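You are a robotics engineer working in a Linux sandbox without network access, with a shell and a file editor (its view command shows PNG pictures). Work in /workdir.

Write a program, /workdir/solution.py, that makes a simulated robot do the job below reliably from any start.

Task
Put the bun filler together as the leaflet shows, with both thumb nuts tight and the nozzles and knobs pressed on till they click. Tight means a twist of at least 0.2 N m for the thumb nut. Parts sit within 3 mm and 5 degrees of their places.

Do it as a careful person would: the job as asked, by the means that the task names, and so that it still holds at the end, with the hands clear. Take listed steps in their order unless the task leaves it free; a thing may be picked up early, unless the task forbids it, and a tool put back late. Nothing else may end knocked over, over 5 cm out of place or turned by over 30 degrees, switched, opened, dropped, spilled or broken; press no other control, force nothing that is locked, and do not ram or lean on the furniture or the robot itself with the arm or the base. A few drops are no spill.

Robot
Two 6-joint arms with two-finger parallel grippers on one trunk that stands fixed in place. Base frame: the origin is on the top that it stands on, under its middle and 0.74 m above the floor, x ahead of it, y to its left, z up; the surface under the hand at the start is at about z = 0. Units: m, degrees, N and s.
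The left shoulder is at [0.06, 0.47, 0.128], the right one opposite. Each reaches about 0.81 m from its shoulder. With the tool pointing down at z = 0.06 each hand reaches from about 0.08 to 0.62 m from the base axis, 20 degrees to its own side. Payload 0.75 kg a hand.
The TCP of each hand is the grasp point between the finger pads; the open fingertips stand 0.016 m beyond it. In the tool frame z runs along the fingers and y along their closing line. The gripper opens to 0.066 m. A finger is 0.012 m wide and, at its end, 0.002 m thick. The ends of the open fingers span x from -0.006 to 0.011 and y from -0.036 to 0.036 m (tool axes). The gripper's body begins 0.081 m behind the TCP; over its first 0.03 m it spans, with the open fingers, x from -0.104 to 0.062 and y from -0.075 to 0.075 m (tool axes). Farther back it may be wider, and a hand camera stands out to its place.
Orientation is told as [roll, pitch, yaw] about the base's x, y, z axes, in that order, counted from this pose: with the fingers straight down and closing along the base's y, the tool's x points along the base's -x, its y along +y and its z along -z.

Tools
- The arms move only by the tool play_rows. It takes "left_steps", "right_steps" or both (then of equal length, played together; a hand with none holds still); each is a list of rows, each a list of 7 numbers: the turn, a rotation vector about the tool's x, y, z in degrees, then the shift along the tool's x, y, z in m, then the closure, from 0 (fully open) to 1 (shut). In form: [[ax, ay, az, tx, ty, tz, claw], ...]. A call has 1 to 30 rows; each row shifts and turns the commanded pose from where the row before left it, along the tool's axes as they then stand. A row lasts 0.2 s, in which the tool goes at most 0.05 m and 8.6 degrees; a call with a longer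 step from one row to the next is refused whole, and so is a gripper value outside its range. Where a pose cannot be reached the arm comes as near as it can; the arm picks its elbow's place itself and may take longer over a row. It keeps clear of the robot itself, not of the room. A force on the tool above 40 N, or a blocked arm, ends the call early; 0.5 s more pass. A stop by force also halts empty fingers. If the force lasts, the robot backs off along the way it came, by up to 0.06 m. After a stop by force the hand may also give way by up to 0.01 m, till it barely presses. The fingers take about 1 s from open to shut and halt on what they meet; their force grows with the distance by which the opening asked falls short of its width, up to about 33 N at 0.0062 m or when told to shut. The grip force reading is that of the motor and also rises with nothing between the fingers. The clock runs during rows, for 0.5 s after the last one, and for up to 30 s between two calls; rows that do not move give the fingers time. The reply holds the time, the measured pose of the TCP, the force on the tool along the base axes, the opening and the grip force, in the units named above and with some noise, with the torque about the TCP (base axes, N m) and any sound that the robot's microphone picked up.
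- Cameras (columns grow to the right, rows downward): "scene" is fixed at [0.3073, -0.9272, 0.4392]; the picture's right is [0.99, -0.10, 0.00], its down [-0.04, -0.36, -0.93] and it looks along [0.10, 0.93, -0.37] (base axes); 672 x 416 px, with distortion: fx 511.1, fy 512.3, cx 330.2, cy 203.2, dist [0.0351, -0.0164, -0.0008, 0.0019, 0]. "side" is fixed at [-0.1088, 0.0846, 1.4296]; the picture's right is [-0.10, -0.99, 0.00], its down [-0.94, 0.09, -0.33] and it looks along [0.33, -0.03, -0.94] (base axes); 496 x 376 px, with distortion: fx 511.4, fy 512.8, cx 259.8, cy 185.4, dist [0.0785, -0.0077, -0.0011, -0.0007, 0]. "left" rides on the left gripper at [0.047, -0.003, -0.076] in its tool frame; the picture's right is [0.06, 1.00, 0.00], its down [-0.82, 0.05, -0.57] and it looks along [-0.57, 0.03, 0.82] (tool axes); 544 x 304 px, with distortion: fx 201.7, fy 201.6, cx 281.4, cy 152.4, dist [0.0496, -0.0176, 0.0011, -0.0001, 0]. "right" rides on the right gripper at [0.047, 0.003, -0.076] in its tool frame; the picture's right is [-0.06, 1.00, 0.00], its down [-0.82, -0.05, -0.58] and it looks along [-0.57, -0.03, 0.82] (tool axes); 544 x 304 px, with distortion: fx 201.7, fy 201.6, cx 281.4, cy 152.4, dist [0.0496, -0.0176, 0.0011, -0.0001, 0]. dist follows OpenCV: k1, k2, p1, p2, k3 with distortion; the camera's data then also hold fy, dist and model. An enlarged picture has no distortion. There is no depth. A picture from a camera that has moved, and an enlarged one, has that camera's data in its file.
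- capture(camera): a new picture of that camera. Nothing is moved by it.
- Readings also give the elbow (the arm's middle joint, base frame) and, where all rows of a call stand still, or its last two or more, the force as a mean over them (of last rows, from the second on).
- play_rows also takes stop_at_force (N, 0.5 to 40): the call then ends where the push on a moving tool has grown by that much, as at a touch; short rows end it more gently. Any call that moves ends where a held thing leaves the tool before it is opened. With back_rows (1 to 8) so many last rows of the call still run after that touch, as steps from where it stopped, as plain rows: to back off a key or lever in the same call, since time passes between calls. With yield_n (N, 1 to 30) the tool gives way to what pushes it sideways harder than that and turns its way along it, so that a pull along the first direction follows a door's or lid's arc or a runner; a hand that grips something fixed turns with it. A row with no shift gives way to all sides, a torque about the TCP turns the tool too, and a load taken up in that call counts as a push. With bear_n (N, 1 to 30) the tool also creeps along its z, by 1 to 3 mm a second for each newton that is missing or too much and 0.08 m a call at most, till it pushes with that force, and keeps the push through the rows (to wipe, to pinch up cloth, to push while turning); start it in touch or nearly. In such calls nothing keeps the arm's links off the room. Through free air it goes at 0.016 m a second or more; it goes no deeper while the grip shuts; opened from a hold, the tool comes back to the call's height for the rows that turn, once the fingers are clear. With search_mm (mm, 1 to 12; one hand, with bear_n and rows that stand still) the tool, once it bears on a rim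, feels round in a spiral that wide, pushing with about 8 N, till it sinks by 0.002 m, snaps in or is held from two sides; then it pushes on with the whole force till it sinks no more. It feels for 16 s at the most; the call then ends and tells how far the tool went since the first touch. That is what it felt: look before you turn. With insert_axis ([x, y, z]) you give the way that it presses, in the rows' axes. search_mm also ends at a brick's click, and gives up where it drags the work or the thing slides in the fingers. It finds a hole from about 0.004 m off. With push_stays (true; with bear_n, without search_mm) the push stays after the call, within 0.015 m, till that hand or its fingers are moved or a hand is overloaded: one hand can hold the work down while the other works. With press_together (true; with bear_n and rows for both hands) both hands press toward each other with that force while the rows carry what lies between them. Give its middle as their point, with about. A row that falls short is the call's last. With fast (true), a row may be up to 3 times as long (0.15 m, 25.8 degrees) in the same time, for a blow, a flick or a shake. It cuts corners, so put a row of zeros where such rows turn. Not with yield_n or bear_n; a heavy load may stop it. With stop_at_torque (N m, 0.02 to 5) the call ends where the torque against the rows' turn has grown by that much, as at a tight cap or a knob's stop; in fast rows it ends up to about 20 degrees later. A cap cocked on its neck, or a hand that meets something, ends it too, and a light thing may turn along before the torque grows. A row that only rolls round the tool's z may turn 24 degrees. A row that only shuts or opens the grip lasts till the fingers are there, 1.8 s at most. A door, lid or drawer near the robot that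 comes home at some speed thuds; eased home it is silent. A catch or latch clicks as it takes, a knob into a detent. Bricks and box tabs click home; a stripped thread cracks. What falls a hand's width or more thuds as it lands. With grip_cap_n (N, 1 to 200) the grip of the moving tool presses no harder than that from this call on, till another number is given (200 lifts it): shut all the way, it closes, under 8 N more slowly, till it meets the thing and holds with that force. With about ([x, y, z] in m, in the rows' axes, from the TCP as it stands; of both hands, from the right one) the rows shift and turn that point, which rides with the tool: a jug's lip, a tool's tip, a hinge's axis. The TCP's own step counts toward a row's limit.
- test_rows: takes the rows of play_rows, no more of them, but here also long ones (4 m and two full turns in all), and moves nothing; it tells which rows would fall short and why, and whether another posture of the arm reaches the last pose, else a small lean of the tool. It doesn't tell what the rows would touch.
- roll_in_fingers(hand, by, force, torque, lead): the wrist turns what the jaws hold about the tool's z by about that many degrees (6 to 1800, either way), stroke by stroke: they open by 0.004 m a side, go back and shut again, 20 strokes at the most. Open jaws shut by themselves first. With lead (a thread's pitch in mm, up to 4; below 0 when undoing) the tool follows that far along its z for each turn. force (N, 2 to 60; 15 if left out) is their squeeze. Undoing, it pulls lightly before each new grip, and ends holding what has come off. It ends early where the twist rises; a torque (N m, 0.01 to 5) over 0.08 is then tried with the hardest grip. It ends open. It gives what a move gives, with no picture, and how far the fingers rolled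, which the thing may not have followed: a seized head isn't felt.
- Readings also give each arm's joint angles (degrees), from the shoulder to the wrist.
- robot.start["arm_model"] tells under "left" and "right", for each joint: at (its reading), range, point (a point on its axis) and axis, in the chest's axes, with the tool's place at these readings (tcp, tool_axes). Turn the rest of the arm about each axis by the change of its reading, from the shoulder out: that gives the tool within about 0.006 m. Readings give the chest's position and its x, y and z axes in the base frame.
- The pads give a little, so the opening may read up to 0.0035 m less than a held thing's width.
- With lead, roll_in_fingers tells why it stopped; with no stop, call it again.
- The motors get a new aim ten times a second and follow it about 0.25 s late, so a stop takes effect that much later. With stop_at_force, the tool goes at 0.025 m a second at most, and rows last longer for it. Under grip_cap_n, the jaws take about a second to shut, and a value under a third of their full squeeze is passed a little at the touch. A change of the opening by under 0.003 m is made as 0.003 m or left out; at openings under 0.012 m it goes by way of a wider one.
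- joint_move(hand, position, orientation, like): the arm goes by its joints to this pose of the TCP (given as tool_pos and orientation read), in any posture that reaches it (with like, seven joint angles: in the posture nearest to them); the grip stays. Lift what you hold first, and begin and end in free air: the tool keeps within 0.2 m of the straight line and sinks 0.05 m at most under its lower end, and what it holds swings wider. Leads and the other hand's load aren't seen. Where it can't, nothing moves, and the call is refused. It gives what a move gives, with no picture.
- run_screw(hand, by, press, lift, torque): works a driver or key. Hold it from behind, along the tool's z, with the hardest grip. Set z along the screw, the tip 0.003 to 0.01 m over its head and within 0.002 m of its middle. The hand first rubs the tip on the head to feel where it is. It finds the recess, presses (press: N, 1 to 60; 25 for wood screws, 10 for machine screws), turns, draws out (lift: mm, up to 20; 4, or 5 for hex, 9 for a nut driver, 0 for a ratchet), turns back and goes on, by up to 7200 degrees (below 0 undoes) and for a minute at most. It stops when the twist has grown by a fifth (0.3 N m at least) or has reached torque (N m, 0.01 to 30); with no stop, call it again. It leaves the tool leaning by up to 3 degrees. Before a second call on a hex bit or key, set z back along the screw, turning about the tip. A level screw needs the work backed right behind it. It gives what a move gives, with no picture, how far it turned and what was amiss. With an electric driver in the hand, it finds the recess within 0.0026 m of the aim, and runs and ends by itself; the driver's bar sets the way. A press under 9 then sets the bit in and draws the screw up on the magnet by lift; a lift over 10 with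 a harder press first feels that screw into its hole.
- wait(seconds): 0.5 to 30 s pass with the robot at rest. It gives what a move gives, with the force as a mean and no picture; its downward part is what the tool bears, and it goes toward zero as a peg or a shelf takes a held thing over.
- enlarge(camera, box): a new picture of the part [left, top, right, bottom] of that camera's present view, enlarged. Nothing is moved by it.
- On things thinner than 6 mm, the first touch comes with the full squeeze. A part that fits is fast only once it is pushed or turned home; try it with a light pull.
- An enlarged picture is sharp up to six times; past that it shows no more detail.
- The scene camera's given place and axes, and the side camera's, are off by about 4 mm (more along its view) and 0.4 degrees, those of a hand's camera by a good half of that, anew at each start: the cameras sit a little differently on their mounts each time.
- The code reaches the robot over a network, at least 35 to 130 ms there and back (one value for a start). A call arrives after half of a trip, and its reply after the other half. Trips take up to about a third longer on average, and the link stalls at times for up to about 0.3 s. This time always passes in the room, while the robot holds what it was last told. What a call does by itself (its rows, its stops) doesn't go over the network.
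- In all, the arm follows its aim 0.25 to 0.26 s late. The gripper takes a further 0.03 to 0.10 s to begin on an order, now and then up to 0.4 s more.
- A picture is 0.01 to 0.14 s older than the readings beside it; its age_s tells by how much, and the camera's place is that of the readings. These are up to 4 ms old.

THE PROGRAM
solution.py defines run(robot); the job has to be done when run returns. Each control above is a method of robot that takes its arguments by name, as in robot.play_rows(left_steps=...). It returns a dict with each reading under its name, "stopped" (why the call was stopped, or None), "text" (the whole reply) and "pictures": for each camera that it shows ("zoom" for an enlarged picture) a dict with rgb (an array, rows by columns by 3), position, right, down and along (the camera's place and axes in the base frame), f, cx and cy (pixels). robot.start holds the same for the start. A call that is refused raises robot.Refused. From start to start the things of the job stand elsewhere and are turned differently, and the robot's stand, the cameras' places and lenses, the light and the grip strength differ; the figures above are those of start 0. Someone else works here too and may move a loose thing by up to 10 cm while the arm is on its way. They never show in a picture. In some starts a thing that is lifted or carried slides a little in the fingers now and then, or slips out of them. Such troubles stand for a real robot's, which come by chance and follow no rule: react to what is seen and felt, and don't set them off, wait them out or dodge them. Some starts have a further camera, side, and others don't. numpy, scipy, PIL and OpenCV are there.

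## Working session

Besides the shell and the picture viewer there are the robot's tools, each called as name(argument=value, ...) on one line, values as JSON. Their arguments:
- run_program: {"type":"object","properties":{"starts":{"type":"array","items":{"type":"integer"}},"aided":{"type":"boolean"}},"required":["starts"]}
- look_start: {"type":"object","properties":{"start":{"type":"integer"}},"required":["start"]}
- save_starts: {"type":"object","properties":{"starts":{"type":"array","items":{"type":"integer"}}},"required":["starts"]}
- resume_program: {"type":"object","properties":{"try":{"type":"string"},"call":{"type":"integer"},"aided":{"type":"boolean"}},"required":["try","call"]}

Start 0 reads:
time_s: 0.0
left_tool_pos: [0.3192, 0.1544, 0.2322]
left_orientation: [0.6, 0.4, -0.1]
left_force: [-0.6, -0.2, 0.1]
left_torque: [0.0, 0.05, 0.0]
left_gripper_width: 0.066
left_gripper_force: 0.1
left_joint angles: [50.6, 10.2, 0.0, 76.2, 0.0, 94.4, 50.5]
left_elbow: [0.131, 0.3839, 0.4129]
right_tool_pos: [0.2797, -0.0758, 0.2651]
right_orientation: [-0.6, 0.2, 0.0]
right_force: [-0.8, -0.8, -0.5]
right_torque: [0.03, -0.02, -0.02]
right_gripper_width: 0.066
right_gripper_force: 0.1
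right_joint angles: [60.9, 21.2, 0.0, 53.6, -0.1, 105.8, 60.9]
right_elbow: [0.14, -0.3267, 0.386]
chest position: [0.0001, -0.0, 0.1281]
chest axes: [[1.0, 0.0, 0.0], [0.0, 1.0, 0.0], [0.0, 0.0, 1.0]]
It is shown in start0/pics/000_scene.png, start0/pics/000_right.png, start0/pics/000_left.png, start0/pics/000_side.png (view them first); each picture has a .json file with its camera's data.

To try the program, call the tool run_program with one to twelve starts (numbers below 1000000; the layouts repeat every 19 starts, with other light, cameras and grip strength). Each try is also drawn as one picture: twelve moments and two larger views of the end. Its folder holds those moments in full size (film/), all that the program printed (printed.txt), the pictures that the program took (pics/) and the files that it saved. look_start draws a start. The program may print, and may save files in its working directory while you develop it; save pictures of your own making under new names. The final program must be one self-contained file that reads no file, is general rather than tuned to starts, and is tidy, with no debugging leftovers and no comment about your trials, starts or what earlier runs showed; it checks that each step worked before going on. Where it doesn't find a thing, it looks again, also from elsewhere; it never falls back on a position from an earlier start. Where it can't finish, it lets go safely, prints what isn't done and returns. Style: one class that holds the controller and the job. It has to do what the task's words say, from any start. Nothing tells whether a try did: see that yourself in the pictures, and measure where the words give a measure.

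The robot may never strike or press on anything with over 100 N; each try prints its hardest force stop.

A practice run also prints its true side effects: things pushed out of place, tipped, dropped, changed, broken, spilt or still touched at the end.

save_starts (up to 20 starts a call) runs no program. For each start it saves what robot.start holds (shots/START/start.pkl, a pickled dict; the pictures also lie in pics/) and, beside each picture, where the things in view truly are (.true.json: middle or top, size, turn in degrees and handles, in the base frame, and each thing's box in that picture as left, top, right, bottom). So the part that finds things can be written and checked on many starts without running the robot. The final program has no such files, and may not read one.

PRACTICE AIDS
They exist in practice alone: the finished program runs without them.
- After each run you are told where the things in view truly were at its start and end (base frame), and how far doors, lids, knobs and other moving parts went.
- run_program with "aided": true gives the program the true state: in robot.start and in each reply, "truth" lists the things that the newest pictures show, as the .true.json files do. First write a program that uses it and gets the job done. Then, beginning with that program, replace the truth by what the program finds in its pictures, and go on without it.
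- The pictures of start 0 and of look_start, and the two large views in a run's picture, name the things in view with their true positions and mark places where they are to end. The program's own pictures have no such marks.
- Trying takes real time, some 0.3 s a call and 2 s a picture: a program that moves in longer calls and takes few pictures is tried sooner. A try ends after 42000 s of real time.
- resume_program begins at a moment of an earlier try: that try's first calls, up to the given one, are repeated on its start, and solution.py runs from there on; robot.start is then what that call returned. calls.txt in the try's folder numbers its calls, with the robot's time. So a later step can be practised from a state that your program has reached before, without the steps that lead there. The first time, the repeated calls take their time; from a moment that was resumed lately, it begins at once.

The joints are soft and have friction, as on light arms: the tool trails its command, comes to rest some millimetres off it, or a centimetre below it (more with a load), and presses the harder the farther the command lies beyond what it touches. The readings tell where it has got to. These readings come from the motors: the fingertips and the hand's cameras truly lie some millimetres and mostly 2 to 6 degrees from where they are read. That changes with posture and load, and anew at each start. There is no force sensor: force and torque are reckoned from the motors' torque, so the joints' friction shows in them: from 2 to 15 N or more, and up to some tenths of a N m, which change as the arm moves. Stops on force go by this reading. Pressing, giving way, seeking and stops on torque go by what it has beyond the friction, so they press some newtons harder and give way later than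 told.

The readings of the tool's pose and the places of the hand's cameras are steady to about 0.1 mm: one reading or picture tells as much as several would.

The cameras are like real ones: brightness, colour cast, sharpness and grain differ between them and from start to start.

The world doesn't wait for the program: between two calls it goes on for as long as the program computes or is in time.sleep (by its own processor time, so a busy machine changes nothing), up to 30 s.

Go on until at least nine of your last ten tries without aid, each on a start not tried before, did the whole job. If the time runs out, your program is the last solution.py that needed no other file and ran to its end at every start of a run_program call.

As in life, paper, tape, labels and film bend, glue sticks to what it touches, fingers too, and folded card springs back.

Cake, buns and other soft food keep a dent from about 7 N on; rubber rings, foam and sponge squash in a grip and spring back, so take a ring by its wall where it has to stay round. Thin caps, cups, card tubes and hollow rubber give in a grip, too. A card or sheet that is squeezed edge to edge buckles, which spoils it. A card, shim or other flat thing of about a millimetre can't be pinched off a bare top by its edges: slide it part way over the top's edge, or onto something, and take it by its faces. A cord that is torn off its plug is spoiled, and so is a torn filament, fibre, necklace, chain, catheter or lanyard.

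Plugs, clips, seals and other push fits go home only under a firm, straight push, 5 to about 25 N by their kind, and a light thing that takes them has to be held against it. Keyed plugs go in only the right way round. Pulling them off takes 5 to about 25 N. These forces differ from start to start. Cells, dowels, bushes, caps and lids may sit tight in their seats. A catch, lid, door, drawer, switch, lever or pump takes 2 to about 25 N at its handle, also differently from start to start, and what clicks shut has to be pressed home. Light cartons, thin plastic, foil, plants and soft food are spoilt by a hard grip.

```bash
cd /workdir; ls -laR . | head -50; nproc; free -g; python3 -V; python3 -c "import cv2, numpy, scipy; print(cv2.__version__, numpy.__version__, scipy.__version__)"; cat start0/pics/*.json
```

```text
.:
total 16
drwxr-xr-x  4 agent agent 4096 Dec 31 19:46 .
drwxr-xr-x 22 root  root  4096 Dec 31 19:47 ..
drwxr-xr-x  2 agent agent 4096 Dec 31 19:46 pics
drwxr-xr-x  3 agent agent 4096 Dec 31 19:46 start0

./pics:
total 8
drwxr-xr-x 2 agent agent 4096 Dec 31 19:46 .
drwxr-xr-x 4 agent agent 4096 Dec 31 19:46 ..

./start0:
total 12
drwxr-xr-x 3 agent agent 4096 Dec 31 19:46 .
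drwxr-xr-x 4 agent agent 4096 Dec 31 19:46 ..
drwxr-xr-x 2 agent agent 4096 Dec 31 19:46 pics

./start0/pics:
total 1156
drwxr-xr-x 2 agent agent   4096 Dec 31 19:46 .
drwxr-xr-x 3 agent agent   4096 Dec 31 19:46 ..
-rw-r--r-- 1 agent agent    276 Jan  1  1970 000_left.json
-rw-r--r-- 1 agent agent 242833 Jan  1  1970 000_left.png
-rw-r--r-- 1 agent agent    279 Jan  1  1970 000_right.json
-rw-r--r-- 1 agent agent 237548 Jan  1  1970 000_right.png
-rw-r--r-- 1 agent agent    278 Jan  1  1970 000_scene.json
-rw-r--r-- 1 agent agent 390152 Jan  1  1970 000_scene.png
-rw-r--r-- 1 agent agent    275 Jan  1  1970 000_side.json
-rw-r--r-- 1 agent agent 280819 Jan  1  1970 000_side.png
2
               total        used        free      shared  buff/cache   available
Mem:               3           0           3           0           0           3
Swap:              0           0           0
Python 3.13.15
4.12.0 2.3.5 1.16.1
{"position": [0.2729, 0.1496, 0.3081], "right": [-0.0598, 0.9981, 0.0115], "down": [0.8212, 0.0426, 0.569], "along": [0.5675, 0.0435, -0.8223], "f": 201.7, "cx": 281.4, "cy": 152.4, "fy": 201.6, "dist": [0.0496, -0.0176, 0.0011, -0.0001, 0], "model": "radial", "age_s": 0.133}{"position": [0.233, -0.0717, 0.3407], "right": [0.0587, 0.9982, -0.0091], "down": [0.8185, -0.0429, 0.5728], "along": [0.5714, -0.0411, -0.8196], "f": 201.7, "cx": 281.4, "cy": 152.4, "fy": 201.6, "dist": [0.0496, -0.0176, 0.0011, -0.0001, 0], "model": "radial", "age_s": 0.109}{"position": [0.3073, -0.9272, 0.4392], "right": [0.9945, -0.1045, 0.0], "down": [-0.0382, -0.3641, -0.9306], "along": [0.0972, 0.9255, -0.3661], "f": 511.1, "cx": 330.2, "cy": 203.2, "fy": 512.3, "dist": [0.0351, -0.0164, -0.0008, 0.0019, 0], "model": "radial", "age_s": 0.124}{"position": [-0.1088, 0.0846, 1.4296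], "right": [-0.1, -0.995, 0.0], "down": [-0.9399, 0.0945, -0.328], "along": [0.3263, -0.0328, -0.9447], "f": 511.4, "cx": 259.8, "cy": 185.4, "fy": 512.8, "dist": [0.0785, -0.0077, -0.0011, -0.0007, 0], "model": "radial", "age_s": 0.117}
```

View /workdir/start0/pics/000_scene.png

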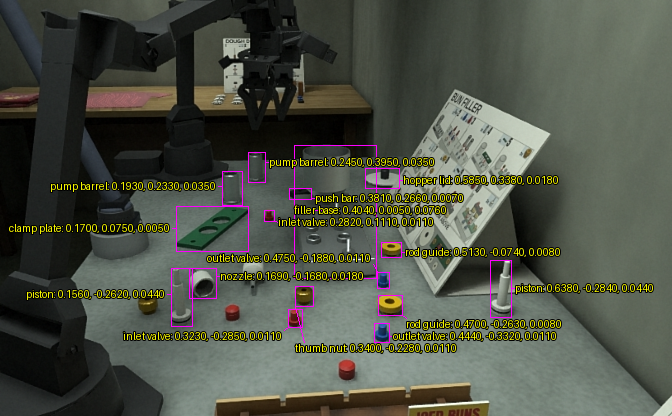

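View /workdir/start0/pics/000_right.png

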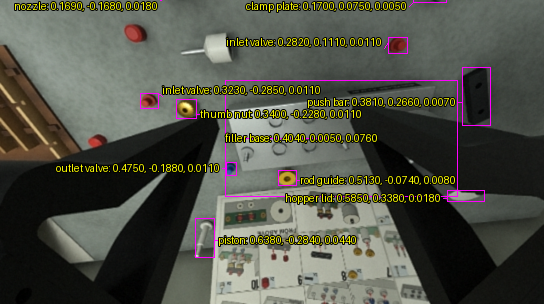

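View /workdir/start0/pics/000_left.png

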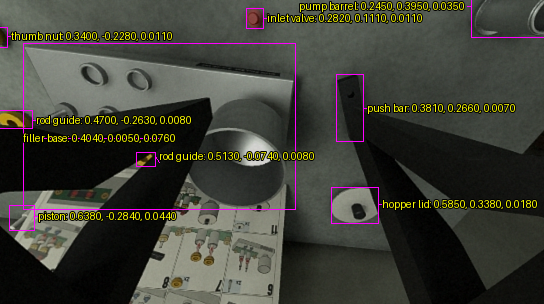

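View /workdir/start0/pics/000_side.png

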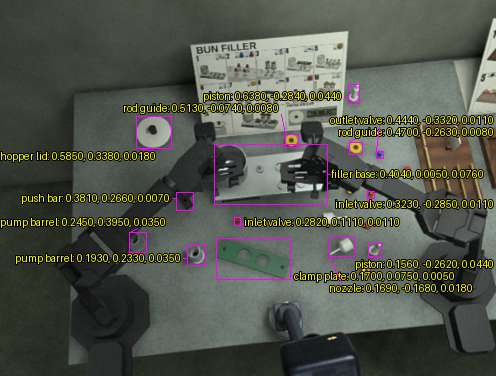

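save_starts(starts=[0,1,2,3,4,5,6,7,8,9,10,11,12,13,14,15,16,17,18])

```text
shots/0: start.pkl, pics/000_scene.true.json, pics/000_right.true.json, pics/000_left.true.json, pics/000_side.true.json
shots/1: start.pkl, pics/000_scene.true.json, pics/000_right.true.json, pics/000_left.true.json, pics/000_side.true.json
shots/2: start.pkl, pics/000_scene.true.json, pics/000_right.true.json, pics/000_left.true.json, pics/000_side.true.json
shots/3: start.pkl, pics/000_scene.true.json, pics/000_right.true.json, pics/000_left.true.json, pics/000_side.true.json
shots/4: start.pkl, pics/000_scene.true.json, pics/000_right.true.json, pics/000_left.true.json, pics/000_side.true.json
shots/5: start.pkl, pics/000_scene.true.json, pics/000_right.true.json, pics/000_left.true.json, pics/000_side.true.json
shots/6: start.pkl, pics/000_scene.true.json, pics/000_right.true.json, pics/000_left.true.json, pics/000_side.true.json
shots/7: start.pkl, pics/000_scene.true.json, pics/000_right.true.json, pics/000_left.true.json, pics/000_side.true.json
shots/8: start.pkl, pics/000_scene.true.json, pics/000_right.true.json, pics/000_left.true.json, pics/000_side.true.json
shots/9: start.pkl, pics/000_scene.true.json, pics/000_right.true.json, pics/000_left.true.json, pics/000_side.true.json
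shots/10: start.pkl, pics/000_scene.true.json, pics/000_right.true.json, pics/000_left.true.json, pics/000_side.true.json
shots/11: start.pkl, pics/000_scene.true.json, pics/000_right.true.json, pics/000_left.true.json, pics/000_side.true.json
shots/12: start.pkl, pics/000_scene.true.json, pics/000_right.true.json, pics/000_left.true.json, pics/000_side.true.json
shots/13: start.pkl, pics/000_scene.true.json, pics/000_right.true.json, pics/000_left.true.json, pics/000_side.true.json
shots/14: start.pkl, pics/000_scene.true.json, pics/000_right.true.json, pics/000_left.true.json, pics/000_side.true.json
shots/15: start.pkl, pics/000_scene.true.json, pics/000_right.true.json, pics/000_left.true.json, pics/000_side.true.json
shots/16: start.pkl, pics/000_scene.true.json, pics/000_right.true.json, pics/000_left.true.json, pics/000_side.true.json
shots/17: start.pkl, pics/000_scene.true.json, pics/000_right.true.json, pics/000_left.true.json, pics/000_side.true.json
shots/18: start.pkl, pics/000_scene.true.json, pics/000_right.true.json, pics/000_left.true.json, pics/000_side.true.json
```

look_start(start=1)

```text
time_s: 0.0
left_tool_pos: [0.3016, 0.1866, 0.2558]
left_orientation: [0.4, 0.3, -0.1]
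left_force: [0.6, -0.2, -0.2]
left_torque: [0.03, 0.0, 0.0]
left_gripper_width: 0.0659
left_gripper_force: 0.1
left_joint angles: [49.6, 3.1, 0.0, 80.9, 0.0, 96.5, 49.5]
left_elbow: [0.1091, 0.4119, 0.424]
right_tool_pos: [0.3379, -0.1058, 0.232]
right_orientation: [-0.5, 0.3, 0.0]
right_force: [-0.4, 0.0, 0.0]
right_torque: [0.01, -0.01, 0.0]
right_gripper_width: 0.0659
right_gripper_force: 0.2
right_joint angles: [52.7, 21.2, 0.0, 60.1, 0.0, 99.3, 52.6]
right_elbow: [0.1589, -0.3401, 0.386]
chest position: [-0.0003, 0.0001, 0.1281]
chest axes: [[1.0, -0.0002, 0.0], [0.0002, 1.0, 0.0], [0.0, 0.0, 1.0]]
pictures: runs/002_start1/pics/000_scene.png, runs/002_start1/pics/000_right.png, runs/002_start1/pics/000_left.png, runs/002_start1/pics/000_side.png
```

```bash
cd /workdir; ls shots/0 shots/0/pics; cat shots/0/pics/000_side.true.json; echo; cat shots/0/pics/000_scene.true.json; python3 -c "
import pickle
d=pickle.load(open('shots/0/start.pkl','rb'))
for k,v in d.items():
    if k=='pictures':
        for c,p in v.items(): print(c,{kk:(vv if kk!='rgb' else vv.shape) for kk,vv in p.items()})
    else: print(k,v)
"
```

```text
shots/0:
pics
start.pkl

shots/0/pics:
000_left.json
000_left.png
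000_left.true.json
000_right.json
000_right.png
000_right.true.json
000_scene.json
000_scene.png
000_scene.true.json
000_side.json
000_side.png
000_side.true.json
{"time_s": 0.0, "things": [{"name": "filler base", "centre": [0.404, 0.005, 0.076], "size": [0.33, 0.125, 0.151], "yaw": -90.0, "tilt": 0, "foot_top_z": [0.0, 0.151], "box": [214, 144, 327, 204]}, {"name": "inlet valve", "centre": [0.282, 0.111, 0.011], "size": [0.02, 0.02, 0.022], "yaw": -2.0, "tilt": 0, "foot_top_z": [0.0, 0.022], "box": [234, 217, 240, 225]}, {"name": "outlet valve", "centre": [0.475, -0.188, 0.011], "size": [0.02, 0.02, 0.022], "yaw": 172.0, "tilt": 0, "foot_top_z": [0.0, 0.022]}, {"name": "pump barrel", "centre": [0.193, 0.233, 0.035], "size": [0.046, 0.046, 0.07], "yaw": -137.0, "tilt": 0, "foot_top_z": [0.0, 0.07], "box": [187, 245, 205, 265]}, {"name": "piston", "centre": [0.638, -0.284, 0.044], "size": [0.028, 0.028, 0.088], "yaw": 81.0, "tilt": 0, "foot_top_z": [0.0, 0.088], "box": [348, 84, 359, 103]}, {"name": "rod guide", "centre": [0.47, -0.263, 0.008], "size": [0.037, 0.037, 0.016], "yaw": 119.0, "tilt": 0, "foot_top_z": [0.0, 0.016], "box": [349, 142, 362, 154]}, {"name": "inlet valve", "centre": [0.323, -0.285, 0.011], "size": [0.02, 0.02, 0.022], "yaw": 68.0, "tilt": 0, "foot_top_z": [0.0, 0.022], "box": [367, 191, 374, 198]}, {"name": "outlet valve", "centre": [0.444, -0.332, 0.011], "size": [0.02, 0.02, 0.022], "yaw": -169.0, "tilt": 0, "foot_top_z": [0.0, 0.022], "box": [376, 151, 383, 158]}, {"name": "pump barrel", "centre": [0.245, 0.395, 0.035], "size": [0.046, 0.046, 0.07], "yaw": -36.0, "tilt": 0, "foot_top_z": [0.0, 0.07], "box": [129, 232, 146, 252]}, {"name": "piston", "centre": [0.156, -0.262, 0.044], "size": [0.028, 0.028, 0.088], "yaw": -156.0, "tilt": 0, "foot_top_z":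 [0.0, 0.088], "box": [368, 243, 381, 256]}, {"name": "rod guide", "centre": [0.513, -0.074, 0.008], "size": [0.037, 0.037, 0.016], "yaw": -97.0, "tilt": 0, "foot_top_z": [0.0, 0.016], "box": [285, 134, 298, 147]}, {"name": "clamp plate", "centre": [0.17, 0.075, 0.005], "size": [0.2, 0.056, 0.009], "yaw": 67.0, "tilt": 0, "foot_top_z": [0.0, 0.009], "box": [216, 238, 290, 279]}, {"name": "push bar", "centre": [0.381, 0.266, 0.007], "size": [0.1, 0.026, 0.014], "yaw": -153.0, "tilt": 0, "foot_top_z": [0.0, 0.014], "box": [176, 192, 193, 210]}, {"name": "hopper lid", "centre": [0.585, 0.338, 0.018], "size": [0.104, 0.104, 0.036], "yaw": 109.0, "tilt": 0, "foot_top_z": [0.0, 0.036], "box": [136, 116, 171, 148]}, {"name": "thumb nut", "centre": [0.34, -0.228, 0.011], "size": [0.028, 0.028, 0.022], "yaw": 26.0, "tilt": 0, "foot_top_z": [0.0, 0.022]}, {"name": "nozzle", "centre": [0.169, -0.168, 0.018], "size": [0.036, 0.036, 0.068], "yaw": 114.0, "tilt": 90, "foot_top_z": [0.0, 0.036], "box": [329, 237, 354, 256]}]}
{"time_s": 0.0, "things": [{"name": "filler base", "centre": [0.404, 0.005, 0.076], "size": [0.33, 0.125, 0.151], "yaw": -90.0, "tilt": 0, "foot_top_z": [0.0, 0.151], "box": [294, 145, 376, 278]}, {"name": "inlet valve", "centre": [0.282, 0.111, 0.011], "size": [0.02, 0.02, 0.022], "yaw": -2.0, "tilt": 0, "foot_top_z": [0.0, 0.022], "box": [264, 210, 274, 221]}, {"name": "outlet valve", "centre": [0.475, -0.188, 0.011], "size": [0.02, 0.02, 0.022], "yaw": 172.0, "tilt": 0, "foot_top_z": [0.0, 0.022], "box": [377, 272, 389, 288]}, {"name": "pump barrel", "centre": [0.193, 0.233, 0.035], "size": [0.046, 0.046, 0.07], "yaw": -137.0, "tilt": 0, "foot_top_z": [0.0, 0.07], "box": [222, 171, 242, 205]}, {"name": "piston", "centre": [0.638, -0.284, 0.044], "size": [0.028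, 0.028, 0.088], "yaw": 81.0, "tilt": 0, "foot_top_z": [0.0, 0.088], "box": [490, 260, 511, 317]}, {"name": "rod guide", "centre": [0.47, -0.263, 0.008], "size": [0.037, 0.037, 0.016], "yaw": 119.0, "tilt": 0, "foot_top_z": [0.0, 0.016], "box": [378, 295, 402, 315]}, {"name": "inlet valve", "centre": [0.323, -0.285, 0.011], "size": [0.02, 0.02, 0.022], "yaw": 68.0, "tilt": 0, "foot_top_z": [0.0, 0.022], "box": [288, 309, 302, 327]}, {"name": "outlet valve", "centre": [0.444, -0.332, 0.011], "size": [0.02, 0.02, 0.022], "yaw": -169.0, "tilt": 0, "foot_top_z": [0.0, 0.022], "box": [374, 323, 389, 342]}, {"name": "pump barrel", "centre": [0.245, 0.395, 0.035], "size": [0.046, 0.046, 0.07], "yaw": -36.0, "tilt": 0, "foot_top_z": [0.0, 0.07], "box": [248, 152, 265, 182]}, {"name": "piston", "centre": [0.156, -0.262, 0.044], "size": [0.028, 0.028, 0.088], "yaw": -156.0, "tilt": 0, "foot_top_z": [0.0, 0.088], "box": [171, 268, 192, 326]}, {"name": "rod guide", "centre": [0.513, -0.074, 0.008], "size": [0.037, 0.037, 0.016], "yaw": -97.0, "tilt": 0, "foot_top_z": [0.0, 0.016], "box": [381, 242, 401, 257]}, {"name": "clamp plate", "centre": [0.17, 0.075, 0.005], "size": [0.2, 0.056, 0.009], "yaw": 67.0, "tilt": 0, "foot_top_z": [0.0, 0.009], "box": [176, 206, 248, 251]}, {"name": "push bar", "centre": [0.381, 0.266, 0.007], "size": [0.1, 0.026, 0.014], "yaw": -153.0, "tilt": 0, "foot_top_z": [0.0, 0.014], "box": [289, 188, 311, 199]}, {"name": "hopper lid", "centre": [0.585, 0.338, 0.018], "size": [0.104, 0.104, 0.036], "yaw": 109.0, "tilt": 0, "foot_top_z": [0.0, 0.036], "box": [365, 168, 399, 188]}, {"name": "thumb nut", "centre": [0.34, -0.228, 0.011], "size": [0.028, 0.028, 0.022], "yaw": 26.0, "tilt": 0, "foot_top_z": [0.0, 0.022], "box": [295, 286, 313, 306]}, {"name": "nozzle",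 "centre": [0.169, -0.168, 0.018], "size": [0.036, 0.036, 0.068], "yaw": 114.0, "tilt": 90, "foot_top_z": [0.0, 0.036], "box": [189, 268, 216, 298]}]}stopped None
text time_s: 0.0
left_tool_pos: [0.3192, 0.1544, 0.2322]
left_orientation: [0.6, 0.4, -0.1]
left_force: [-0.6, -0.2, 0.1]
left_torque: [0.0, 0.05, 0.0]
left_gripper_width: 0.066
left_gripper_force: 0.1
left_joint angles: [50.6, 10.2, 0.0, 76.2, 0.0, 94.4, 50.5]
left_elbow: [0.131, 0.3839, 0.4129]
right_tool_pos: [0.2797, -0.0758, 0.2651]
right_orientation: [-0.6, 0.2, 0.0]
right_force: [-0.8, -0.8, -0.5]
right_torque: [0.03, -0.02, -0.02]
right_gripper_width: 0.066
right_gripper_force: 0.1
right_joint angles: [60.9, 21.2, 0.0, 53.6, -0.1, 105.8, 60.9]
right_elbow: [0.14, -0.3267, 0.386]
chest position: [0.0001, -0.0, 0.1281]
chest axes: [[1.0, 0.0, 0.0], [0.0, 1.0, 0.0], [0.0, 0.0, 1.0]]
time_s 0.0
left_tool_pos [0.3192, 0.1544, 0.2322]
left_orientation [0.6, 0.4, -0.1]
left_force [-0.6, -0.2, 0.1]
left_torque [0.0, 0.05, 0.0]
left_gripper_width 0.066
left_gripper_force 0.1
left_joint angles [50.6, 10.2, 0.0, 76.2, 0.0, 94.4, 50.5]
left_elbow [0.131, 0.3839, 0.4129]
right_tool_pos [0.2797, -0.0758, 0.2651]
right_orientation [-0.6, 0.2, 0.0]
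right_force [-0.8, -0.8, -0.5]
right_torque [0.03, -0.02, -0.02]
right_gripper_width 0.066
right_gripper_force 0.1
right_joint angles [60.9, 21.2, 0.0, 53.6, -0.1, 105.8, 60.9]
right_elbow [0.14, -0.3267, 0.386]
chest position [0.0001, -0.0, 0.1281]
chest axes [[1.0, 0.0, 0.0], [0.0, 1.0, 0.0], [0.0, 0.0, 1.0]]
scene {'position': array([ 0.3073, -0.9272,  0.4392]), 'right': array([ 0.9945, -0.1045,  0.    ]), 'down': array([-0.0382, -0.3641, -0.9306]), 'along': array([ 0.0972,  0.9255, -0.3661]), 'f': 511.1, 'cx': 330.2, 'cy': 203.2, 'fy': 512.3, 'dist': array([ 0.0351, -0.0164, -0.0008,  0.0019,  0.    ]), 'model': 'radial', 'age_s': 0.124, 'rgb': (416, 672, 3)}
right {'position': array([ 0.233 , -0.0717,  0.3407]), 'right': array([ 0.0587,  0.9982, -0.0091]), 'down': array([ 0.8185, -0.0429,  0.5728]), 'along': array([ 0.5714, -0.0411, -0.8196]), 'f': 201.7, 'cx': 281.4, 'cy': 152.4, 'fy': 201.6, 'dist': array([ 0.0496, -0.0176,  0.0011, -0.0001,  0.    ]), 'model': 'radial', 'age_s': 0.109, 'rgb': (304, 544, 3)}
left {'position': array([0.2729, 0.1496, 0.3081]), 'right': array([-0.0598,  0.9981,  0.0115]), 'down': array([0.8212, 0.0426, 0.569 ]), 'along': array([ 0.5675,  0.0435, -0.8223]), 'f': 201.7, 'cx': 281.4, 'cy': 152.4, 'fy': 201.6, 'dist': array([ 0.0496, -0.0176,  0.0011, -0.0001,  0.    ]), 'model': 'radial', 'age_s': 0.133, 'rgb': (304, 544, 3)}
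side {'position': array([-0.1088,  0.0846,  1.4296]), 'right': array([-0.1  , -0.995,  0.   ]), 'down': array([-0.9399,  0.0945, -0.328 ]), 'along': array([ 0.3263, -0.0328, -0.9447]), 'f': 511.4, 'cx': 259.8, 'cy': 185.4, 'fy': 512.8, 'dist': array([ 0.0785, -0.0077, -0.0011, -0.0007,  0.    ]), 'model': 'radial', 'age_s': 0.117, 'rgb': (376, 496, 3)}
arm_model {'left': {'at': [50.62, 10.15, 0.0, 76.18, -0.01, 94.42, 50.49], 'range': [[-175.0, 175.0], [-104.0, 70.0], [0.0, 0.0], [2.0, 178.0], [-175.0, 175.0], [-105.0, 126.0], [-175.0, 175.0]], 'point': [[0.06, 0.47, -0.048], [0.06, 0.47, 0.0], [0.06, 0.47, 0.0], [0.1307, 0.3838, 0.2848], [0.2574, 0.2295, 0.2976], [0.3207, 0.1524, 0.304], [0.3198, 0.1535, 0.1993]], 'axis': [[0.0, 0.0, -1.0], [0.773, 0.6344, 0.0], [0.0, 0.0, 0.0], [0.773, 0.6344, 0.0], [-0.6331, 0.7714, -0.064], [0.773, 0.6344, 0.0002], [0.0081, -0.0103, 0.9999]], 'slides': [False, False, False, False, False, False, False], 'tcp': [0.3191, 0.1544, 0.1043], 'tool_axes': [[-1.0, 0.0014, 0.0074], [0.0015, 0.9999, 0.0103], [-0.0074, 0.0103, -0.9999]]}, 'right': {'at': [60.9, 21.2, 0.0, 53.63, -0.1, 105.77, 60.87], 'range': [[-175.0, 175.0], [-104.0, 70.0], [0.0, 0.0], [2.0, 178.0], [-175.0, 175.0], [-105.0, 126.0], [-175.0, 175.0]], 'point': [[0.06, -0.47, -0.048], [0.06, -0.47, 0.0], [0.06, -0.47, 0.0], [0.1398, -0.3267, 0.2582], [0.2336, -0.158, 0.3105], [0.2806, -0.0737, 0.3367], [0.2802, -0.0747, 0.232]], 'axis': [[0.0, 0.0, 1.0], [-0.8738, 0.4863, 0.0], [0.0, 0.0, 0.0], [-0.8738, 0.4863, 0.0], [0.4694, 0.8433, 0.2617], [-0.8735, 0.4867, -0.0018], [-0.0035, -0.0099, -0.9999]], 'slides': [False, False, False, False, False, False, False], 'tcp': [0.2799, -0.0757, 0.137], 'tool_axes': [[-1.0, 0.0007, 0.0027], [0.0007, 1.0, -0.0099], [-0.0027, -0.0099, -0.9999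]]}}
```

View /workdir/runs/002_start1/pics/000_side.png

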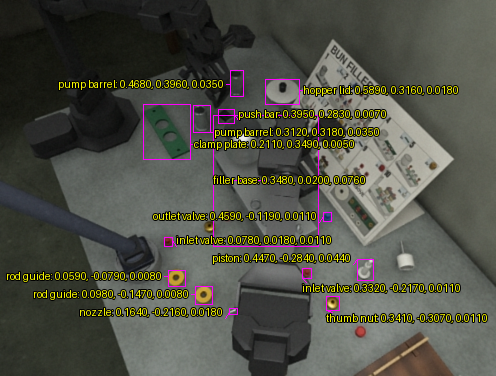

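View /workdir/runs/002_start1/pics/000_scene.png

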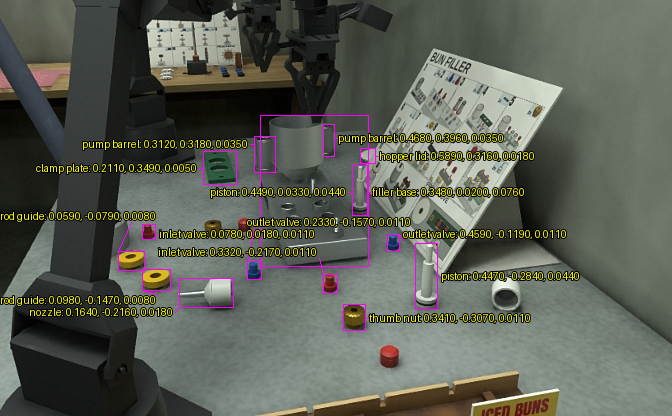

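```bash
cd /workdir; cat > solution.py <<'EOF'
import numpy as np, cv2
def run(robot):
    def z(cam, box, name):
        r = robot.enlarge(camera=cam, box=box)
        p = r['pictures']['zoom']
        print(name, {k:(v if k!='rgb' else v.shape) for k,v in p.items()})
        print(r['text'])
    z('side',[185,25,355,140],'leaf')
    z('side',[190,35,275,100],'leaf1')
    z('side',[265,28,350,93],'leaf2')
    z('side',[190,80,275,145],'leaf3')
    z('side',[265,75,350,140],'leaf4')
    z('scene',[390,80,560,300],'leaf')
    z('scene',[280,140,400,290],'base')
    z('right',[200,180,460,304],'rleaf')
    z('left',[20,30,300,220],'lbase')
    print(robot.start.get('truth'))
    print(dir(robot))
EOF
```

```text
(no output)
```

run_program(starts=[0], aided=true)

```text
start 0: the program ran to its end; ended at 1 s after 9 calls; force stops 0; side effects: none; picture: runs/003_start0/film.png
truly, at the start (base frame, m): filler base middle [0.404, 0.005, 0.076], turned -90.0 degrees; inlet valve middle [0.282, 0.111, 0.011], turned -2.0 degrees; outlet valve middle [0.475, -0.188, 0.011], turned 172.0 degrees; pump barrel middle [0.193, 0.233, 0.035], turned -137.0 degrees; piston middle [0.638, -0.284, 0.044], turned 81.0 degrees; rod guide middle [0.47, -0.263, 0.008], turned 119.0 degrees; inlet valve middle [0.323, -0.285, 0.011], turned 68.0 degrees; outlet valve middle [0.444, -0.332, 0.011], turned -169.0 degrees; pump barrel middle [0.245, 0.395, 0.035], turned -36.0 degrees; piston middle [0.156, -0.262, 0.044], turned -156.0 degrees; rod guide middle [0.513, -0.074, 0.008], turned -97.0 degrees; clamp plate middle [0.17, 0.075, 0.005], turned 67.0 degrees; push bar middle [0.381, 0.266, 0.007], turned -153.0 degrees; hopper lid middle [0.585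, 0.338, 0.018], turned 109.0 degrees; thumb nut middle [0.34, -0.228, 0.011], turned 26.0 degrees; nozzle middle [0.169, -0.168, 0.018], turned 114.0 degrees
truly, at the end (base frame, m): filler base middle [0.404, 0.005, 0.076], turned -90.0 degrees; inlet valve middle [0.282, 0.111, 0.011], turned -2.0 degrees; outlet valve middle [0.475, -0.188, 0.011], turned 172.0 degrees; pump barrel middle [0.193, 0.233, 0.035], turned -137.0 degrees; piston middle [0.638, -0.284, 0.044], turned 81.0 degrees; rod guide middle [0.47, -0.263, 0.008], turned 119.0 degrees; inlet valve middle [0.323, -0.285, 0.011], turned 68.0 degrees; outlet valve middle [0.444, -0.332, 0.011], turned -169.0 degrees; pump barrel middle [0.245, 0.395, 0.035], turned -36.0 degrees; piston middle [0.156, -0.262, 0.044], turned -156.0 degrees; rod guide middle [0.513, -0.074, 0.008], turned -97.0 degrees; clamp plate middle [0.17, 0.075, 0.005], turned 67.0 degrees; push bar middle [0.381, 0.266, 0.007], turned -153.0 degrees; hopper lid middle [0.585, 0.338, 0.018], turned 109.0 degrees; thumb nut middle [0.34, -0.228, 0.011], turned 26.0 degrees; nozzle middle [0.169, -0.168, 0.018], turned 114.0 degrees
2], 'yaw': -2.0, 'tilt': 0, 'foot_top_z': [0.0, 0.022]}, {'name': 'outlet valve', 'centre': [0.475, -0.188, 0.011], 'size': [0.02, 0.02, 0.022], 'yaw': 172.0, 'tilt': 0, 'foot_top_z': [0.0, 0.022]}, {'name': 'pump barrel', 'centre': [0.193, 0.233, 0.035], 'size': [0.046, 0.046, 0.07], 'yaw': -137.0, 'tilt': 0, 'foot_top_z': [0.0, 0.07]}, {'name': 'piston', 'centre': [0.638, -0.284, 0.044], 'size': [0.028, 0.028, 0.088], 'yaw': 81.0, 'tilt': 0, 'foot_top_z': [0.0, 0.088]}, {'name': 'rod guide', 'centre': [0.47, -0.263, 0.008], 'size': [0.037, 0.037, 0.016], 'yaw': 119.0, 'tilt': 0, 'foot_top_z':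 [0.0, 0.016]}, {'name': 'inlet valve', 'centre': [0.323, -0.285, 0.011], 'size': [0.02, 0.02, 0.022], 'yaw': 68.0, 'tilt': 0, 'foot_top_z': [0.0, 0.022]}, {'name': 'outlet valve', 'centre': [0.444, -0.332, 0.011], 'size': [0.02, 0.02, 0.022], 'yaw': -169.0, 'tilt': 0, 'foot_top_z': [0.0, 0.022]}, {'name': 'pump barrel', 'centre': [0.245, 0.395, 0.035], 'size': [0.046, 0.046, 0.07], 'yaw': -36.0, 'tilt': 0, 'foot_top_z': [0.0, 0.07]}, {'name': 'piston', 'centre': [0.156, -0.262, 0.044], 'size': [0.028, 0.028, 0.088], 'yaw': -156.0, 'tilt': 0, 'foot_top_z': [0.0, 0.088]}, {'name': 'rod guide', 'centre': [0.513, -0.074, 0.008], 'size': [0.037, 0.037, 0.016], 'yaw': -97.0, 'tilt': 0, 'foot_top_z': [0.0, 0.016]}, {'name': 'clamp plate', 'centre': [0.17, 0.075, 0.005], 'size': [0.2, 0.056, 0.009], 'yaw': 67.0, 'tilt': 0, 'foot_top_z': [0.0, 0.009]}, {'name': 'push bar', 'centre': [0.381, 0.266, 0.007], 'size': [0.1, 0.026, 0.014], 'yaw': -153.0, 'tilt': 0, 'foot_top_z': [0.0, 0.014]}, {'name': 'hopper lid', 'centre': [0.585, 0.338, 0.018], 'size': [0.104, 0.104, 0.036], 'yaw': 109.0, 'tilt': 0, 'foot_top_z': [0.0, 0.036]}, {'name': 'thumb nut', 'centre': [0.34, -0.228, 0.011], 'size': [0.028, 0.028, 0.022], 'yaw': 26.0, 'tilt': 0, 'foot_top_z': [0.0, 0.022]}, {'name': 'nozzle', 'centre': [0.169, -0.168, 0.018], 'size': [0.036, 0.036, 0.068], 'yaw': 114.0, 'tilt': 90, 'foot_top_z': [0.0, 0.036]}]
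['Refused', '__class__', '__copy__', '__deepcopy__', '__delattr__', '__dict__', '__dir__', '__doc__', '__eq__', '__firstlineno__', '__format__', '__ge__', '__getattr__', '__getattribute__', '__getstate__', '__gt__', '__hash__', '__init__', '__init_subclass__', '__le__', '__lt__', '__module__', '__ne__', '__new__', '__reduce__', '__reduce_ex__', '__repr__', '__setattr__', '__sizeof__', '__static_attributes__', '__str__', '__subclasshook__', '__weakref__', '_answer', '_n', 'start']
```

```bash
cd /workdir/runs/003_start0; ls -R; cat calls.txt; head -c 3000 printed.txt
```

```text
.:
calls.txt
film
film.png
pics
printed.txt
solution.py

./film:
00_0s.png
01_0s.png
02_0s.png
03_0s.png
04_0s.png
05_0s.png
06_1s.png
07_1s.png
08_1s.png
09_1s.png
10_1s.png
11_1s.png

./pics:
000_left.json
000_left.png
000_right.json
000_right.png
000_scene.json
000_scene.png
000_side.json
000_side.png
001_zoom.json
001_zoom.png
002_zoom.json
002_zoom.png
003_zoom.json
003_zoom.png
004_zoom.json
004_zoom.png
005_zoom.json
005_zoom.png
006_zoom.json
006_zoom.png
007_zoom.json
007_zoom.png
008_zoom.json
008_zoom.png
009_zoom.json
009_zoom.png
1 0.1 s enlarge
2 0.2 s enlarge
3 0.2 s enlarge
4 0.3 s enlarge
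5 0.4 s enlarge
6 0.5 s enlarge
7 0.6 s enlarge
8 0.7 s enlarge
9 0.7 s enlarge
leaf {'position': array([-0.1088,  0.0846,  1.4296]), 'right': array([-0.1  , -0.995,  0.   ]), 'down': array([-0.9399,  0.0945, -0.328 ]), 'along': array([ 0.3263, -0.0328, -0.9447]), 'f': 1496.8, 'cx': 218.1, 'cy': 485.6, 'age_s': 0.131, 'rgb': (375, 496, 3)}
2.93 times; it has an f, cx and cy of its own
leaf1 {'position': array([-0.1088,  0.0846,  1.4296]), 'right': array([-0.1  , -0.995,  0.   ]), 'down': array([-0.9399,  0.0945, -0.328 ]), 'along': array([ 0.3263, -0.0328, -0.9447]), 'f': 2995.0, 'cx': 406.9, 'cy': 871.8, 'age_s': 0.111, 'rgb': (375, 496, 3)}
5.86 times; it has an f, cx and cy of its own
leaf2 {'position': array([-0.1088,  0.0846,  1.4296]), 'right': array([-0.1  , -0.995,  0.   ]), 'down': array([-0.9399,  0.0945, -0.328 ]), 'along': array([ 0.3263, -0.0328, -0.9447]), 'f': 2995.0, 'cx': -30.0, 'cy': 911.7, 'age_s': 0.124, 'rgb': (375, 496, 3)}
5.86 times; it has an f, cx and cy of its own
leaf3 {'position': array([-0.1088,  0.0846,  1.4296]), 'right': array([-0.1  , -0.995,  0.   ]), 'down': array([-0.9399,  0.0945, -0.328 ]), 'along': array([ 0.3263, -0.0328, -0.9447]), 'f': 2976.0, 'cx': 406.4, 'cy': 608.9, 'age_s': 0.127, 'rgb': (375, 496, 3)}
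5.82 times; it has an f, cx and cy of its own
leaf4 {'position': array([-0.1088,  0.0846,  1.4296]), 'right': array([-0.1  , -0.995,  0.   ]), 'down': array([-0.9399,  0.0945, -0.328 ]), 'along': array([ 0.3263, -0.0328, -0.9447]), 'f': 2972.2, 'cx': -28.6, 'cy': 637.3, 'age_s': 0.117, 'rgb': (375, 496, 3)}
5.81 times; it has an f, cx and cy of its own
leaf {'position': array([ 0.3073, -0.9272,  0.4392]), 'right': array([ 0.9945, -0.1045,  0.    ]), 'down': array([-0.0382, -0.3641, -0.9306]), 'along': array([ 0.0972,  0.9255, -0.3661]), 'f': 971.0, 'cx': 63.0, 'cy': 232.7, 'age_s': 0.104, 'rgb': (416, 672, 3)}
1.90 times; it has an f, cx and cy of its own
base {'position': array([ 0.3073, -0.9272,  0.4392]), 'right': array([ 0.9945, -0.1045,  0.    ]), 'down': array([-0.0382, -0.3641, -0.9306]), 'along': array([ 0.0972,  0.9255, -0.3661]), 'f': 1421.4, 'cx': 308.7, 'cy': 175.2, 'age_s': 0.117, 'rgb': (416, 672, 3)}
2.78 times; it has an f, cx and cy of its own
rleaf {'position': array([ 0.233 , -0.0717,  0.3408]), 'right': array([ 0.0586,  0.9982, -0.0092]), 'down': array([ 0.8186, -0.0427,  0.5728]), 'along': array([ 0.5714, -0.0412, -0.8197]), 'f': 431.1, 'cx': 172.3, 'cy': -28.3, 'age_s': 0.103, 'rgb': (307, 544, 3)}
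2.14 times; it has an f, cx and cy of its own
lbase {'position': array([0.273 , 0.1495, 0.308 ]), 'right': array([-0.0598,  0.9981,  0.0107]), 'down': array([0.8208, 0.0431, 0.5696]), 'along': array([ 0.568 ,  0.0428, -0.8219]), 'f': 329.6, 'cx': 454.1, 'cy': 197.3, 'age_s': 0.12, 'rgb': (307, 544, 3)}
1.63 times; it has an f, cx and cy of its own
[{'name': 'filler base', 'centre': [0.404, 0.005, 0.076], 'size': [0.33, 0.125, 0.151], 'yaw': -90.0, 'tilt': 0, 'foot_top_z': [0.0, 0.151]}, {'name': 'inlet valve', 'centre': [0.282, 0.111, 0.011], 'size': [0.02, 0.02, 0
```

View /workdir/runs/003_start0/film.png

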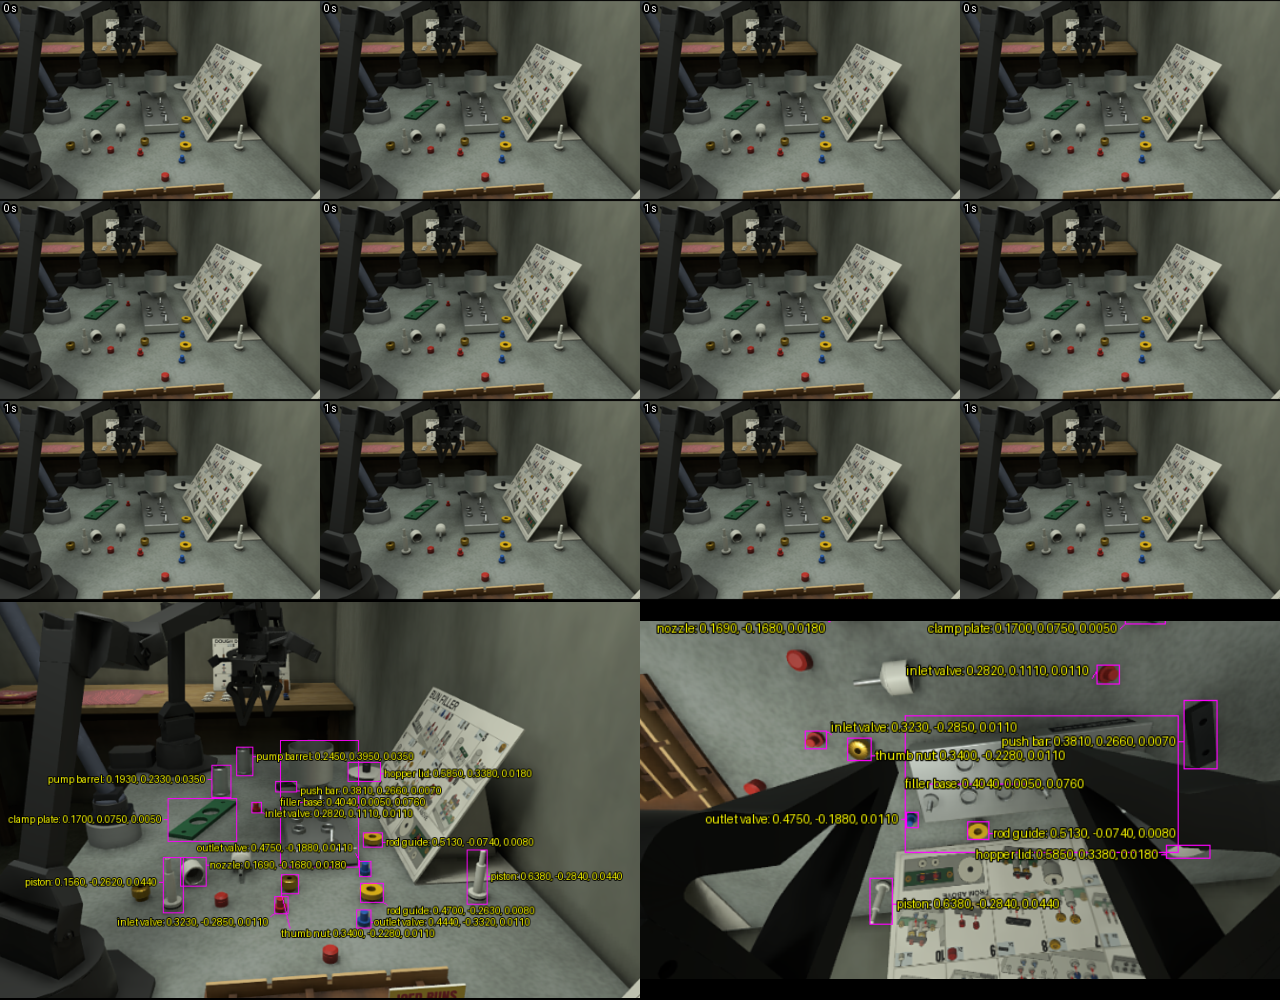

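```bash
cd /workdir; mkdir -p v; cat > mont.py <<'EOF'
import sys, cv2, numpy as np
def mont(files, out, cols=2, scale=1.0):
    ims=[cv2.imread(f) if isinstance(f,str) else f for f in files]
    ims=[cv2.resize(i,None,fx=scale,fy=scale,interpolation=cv2.INTER_CUBIC if scale>1 else cv2.INTER_AREA) for i in ims]
    h=max(i.shape[0] for i in ims); w=max(i.shape[1] for i in ims)
    rows=(len(ims)+cols-1)//cols
    M=np.zeros((rows*h,cols*w,3),np.uint8)
    for k,i in enumerate(ims):
        M[(k//cols)*h:(k//cols)*h+i.shape[0],(k%cols)*w:(k%cols)*w+i.shape[1]]=i
    cv2.imwrite(out,M)
if __name__=='__main__':
    mont(sys.argv[4:],sys.argv[1],int(sys.argv[2]),float(sys.argv[3]))
EOF
P=runs/003_start0/pics; python3 mont.py v/a.png 2 1.7 $P/002_zoom.png $P/003_zoom.png $P/004_zoom.png $P/005_zoom.png; python3 mont.py v/b.png 2 1.3 $P/006_zoom.png $P/007_zoom.png $P/008_zoom.png $P/009_zoom.png
```

```text
(no output)
```

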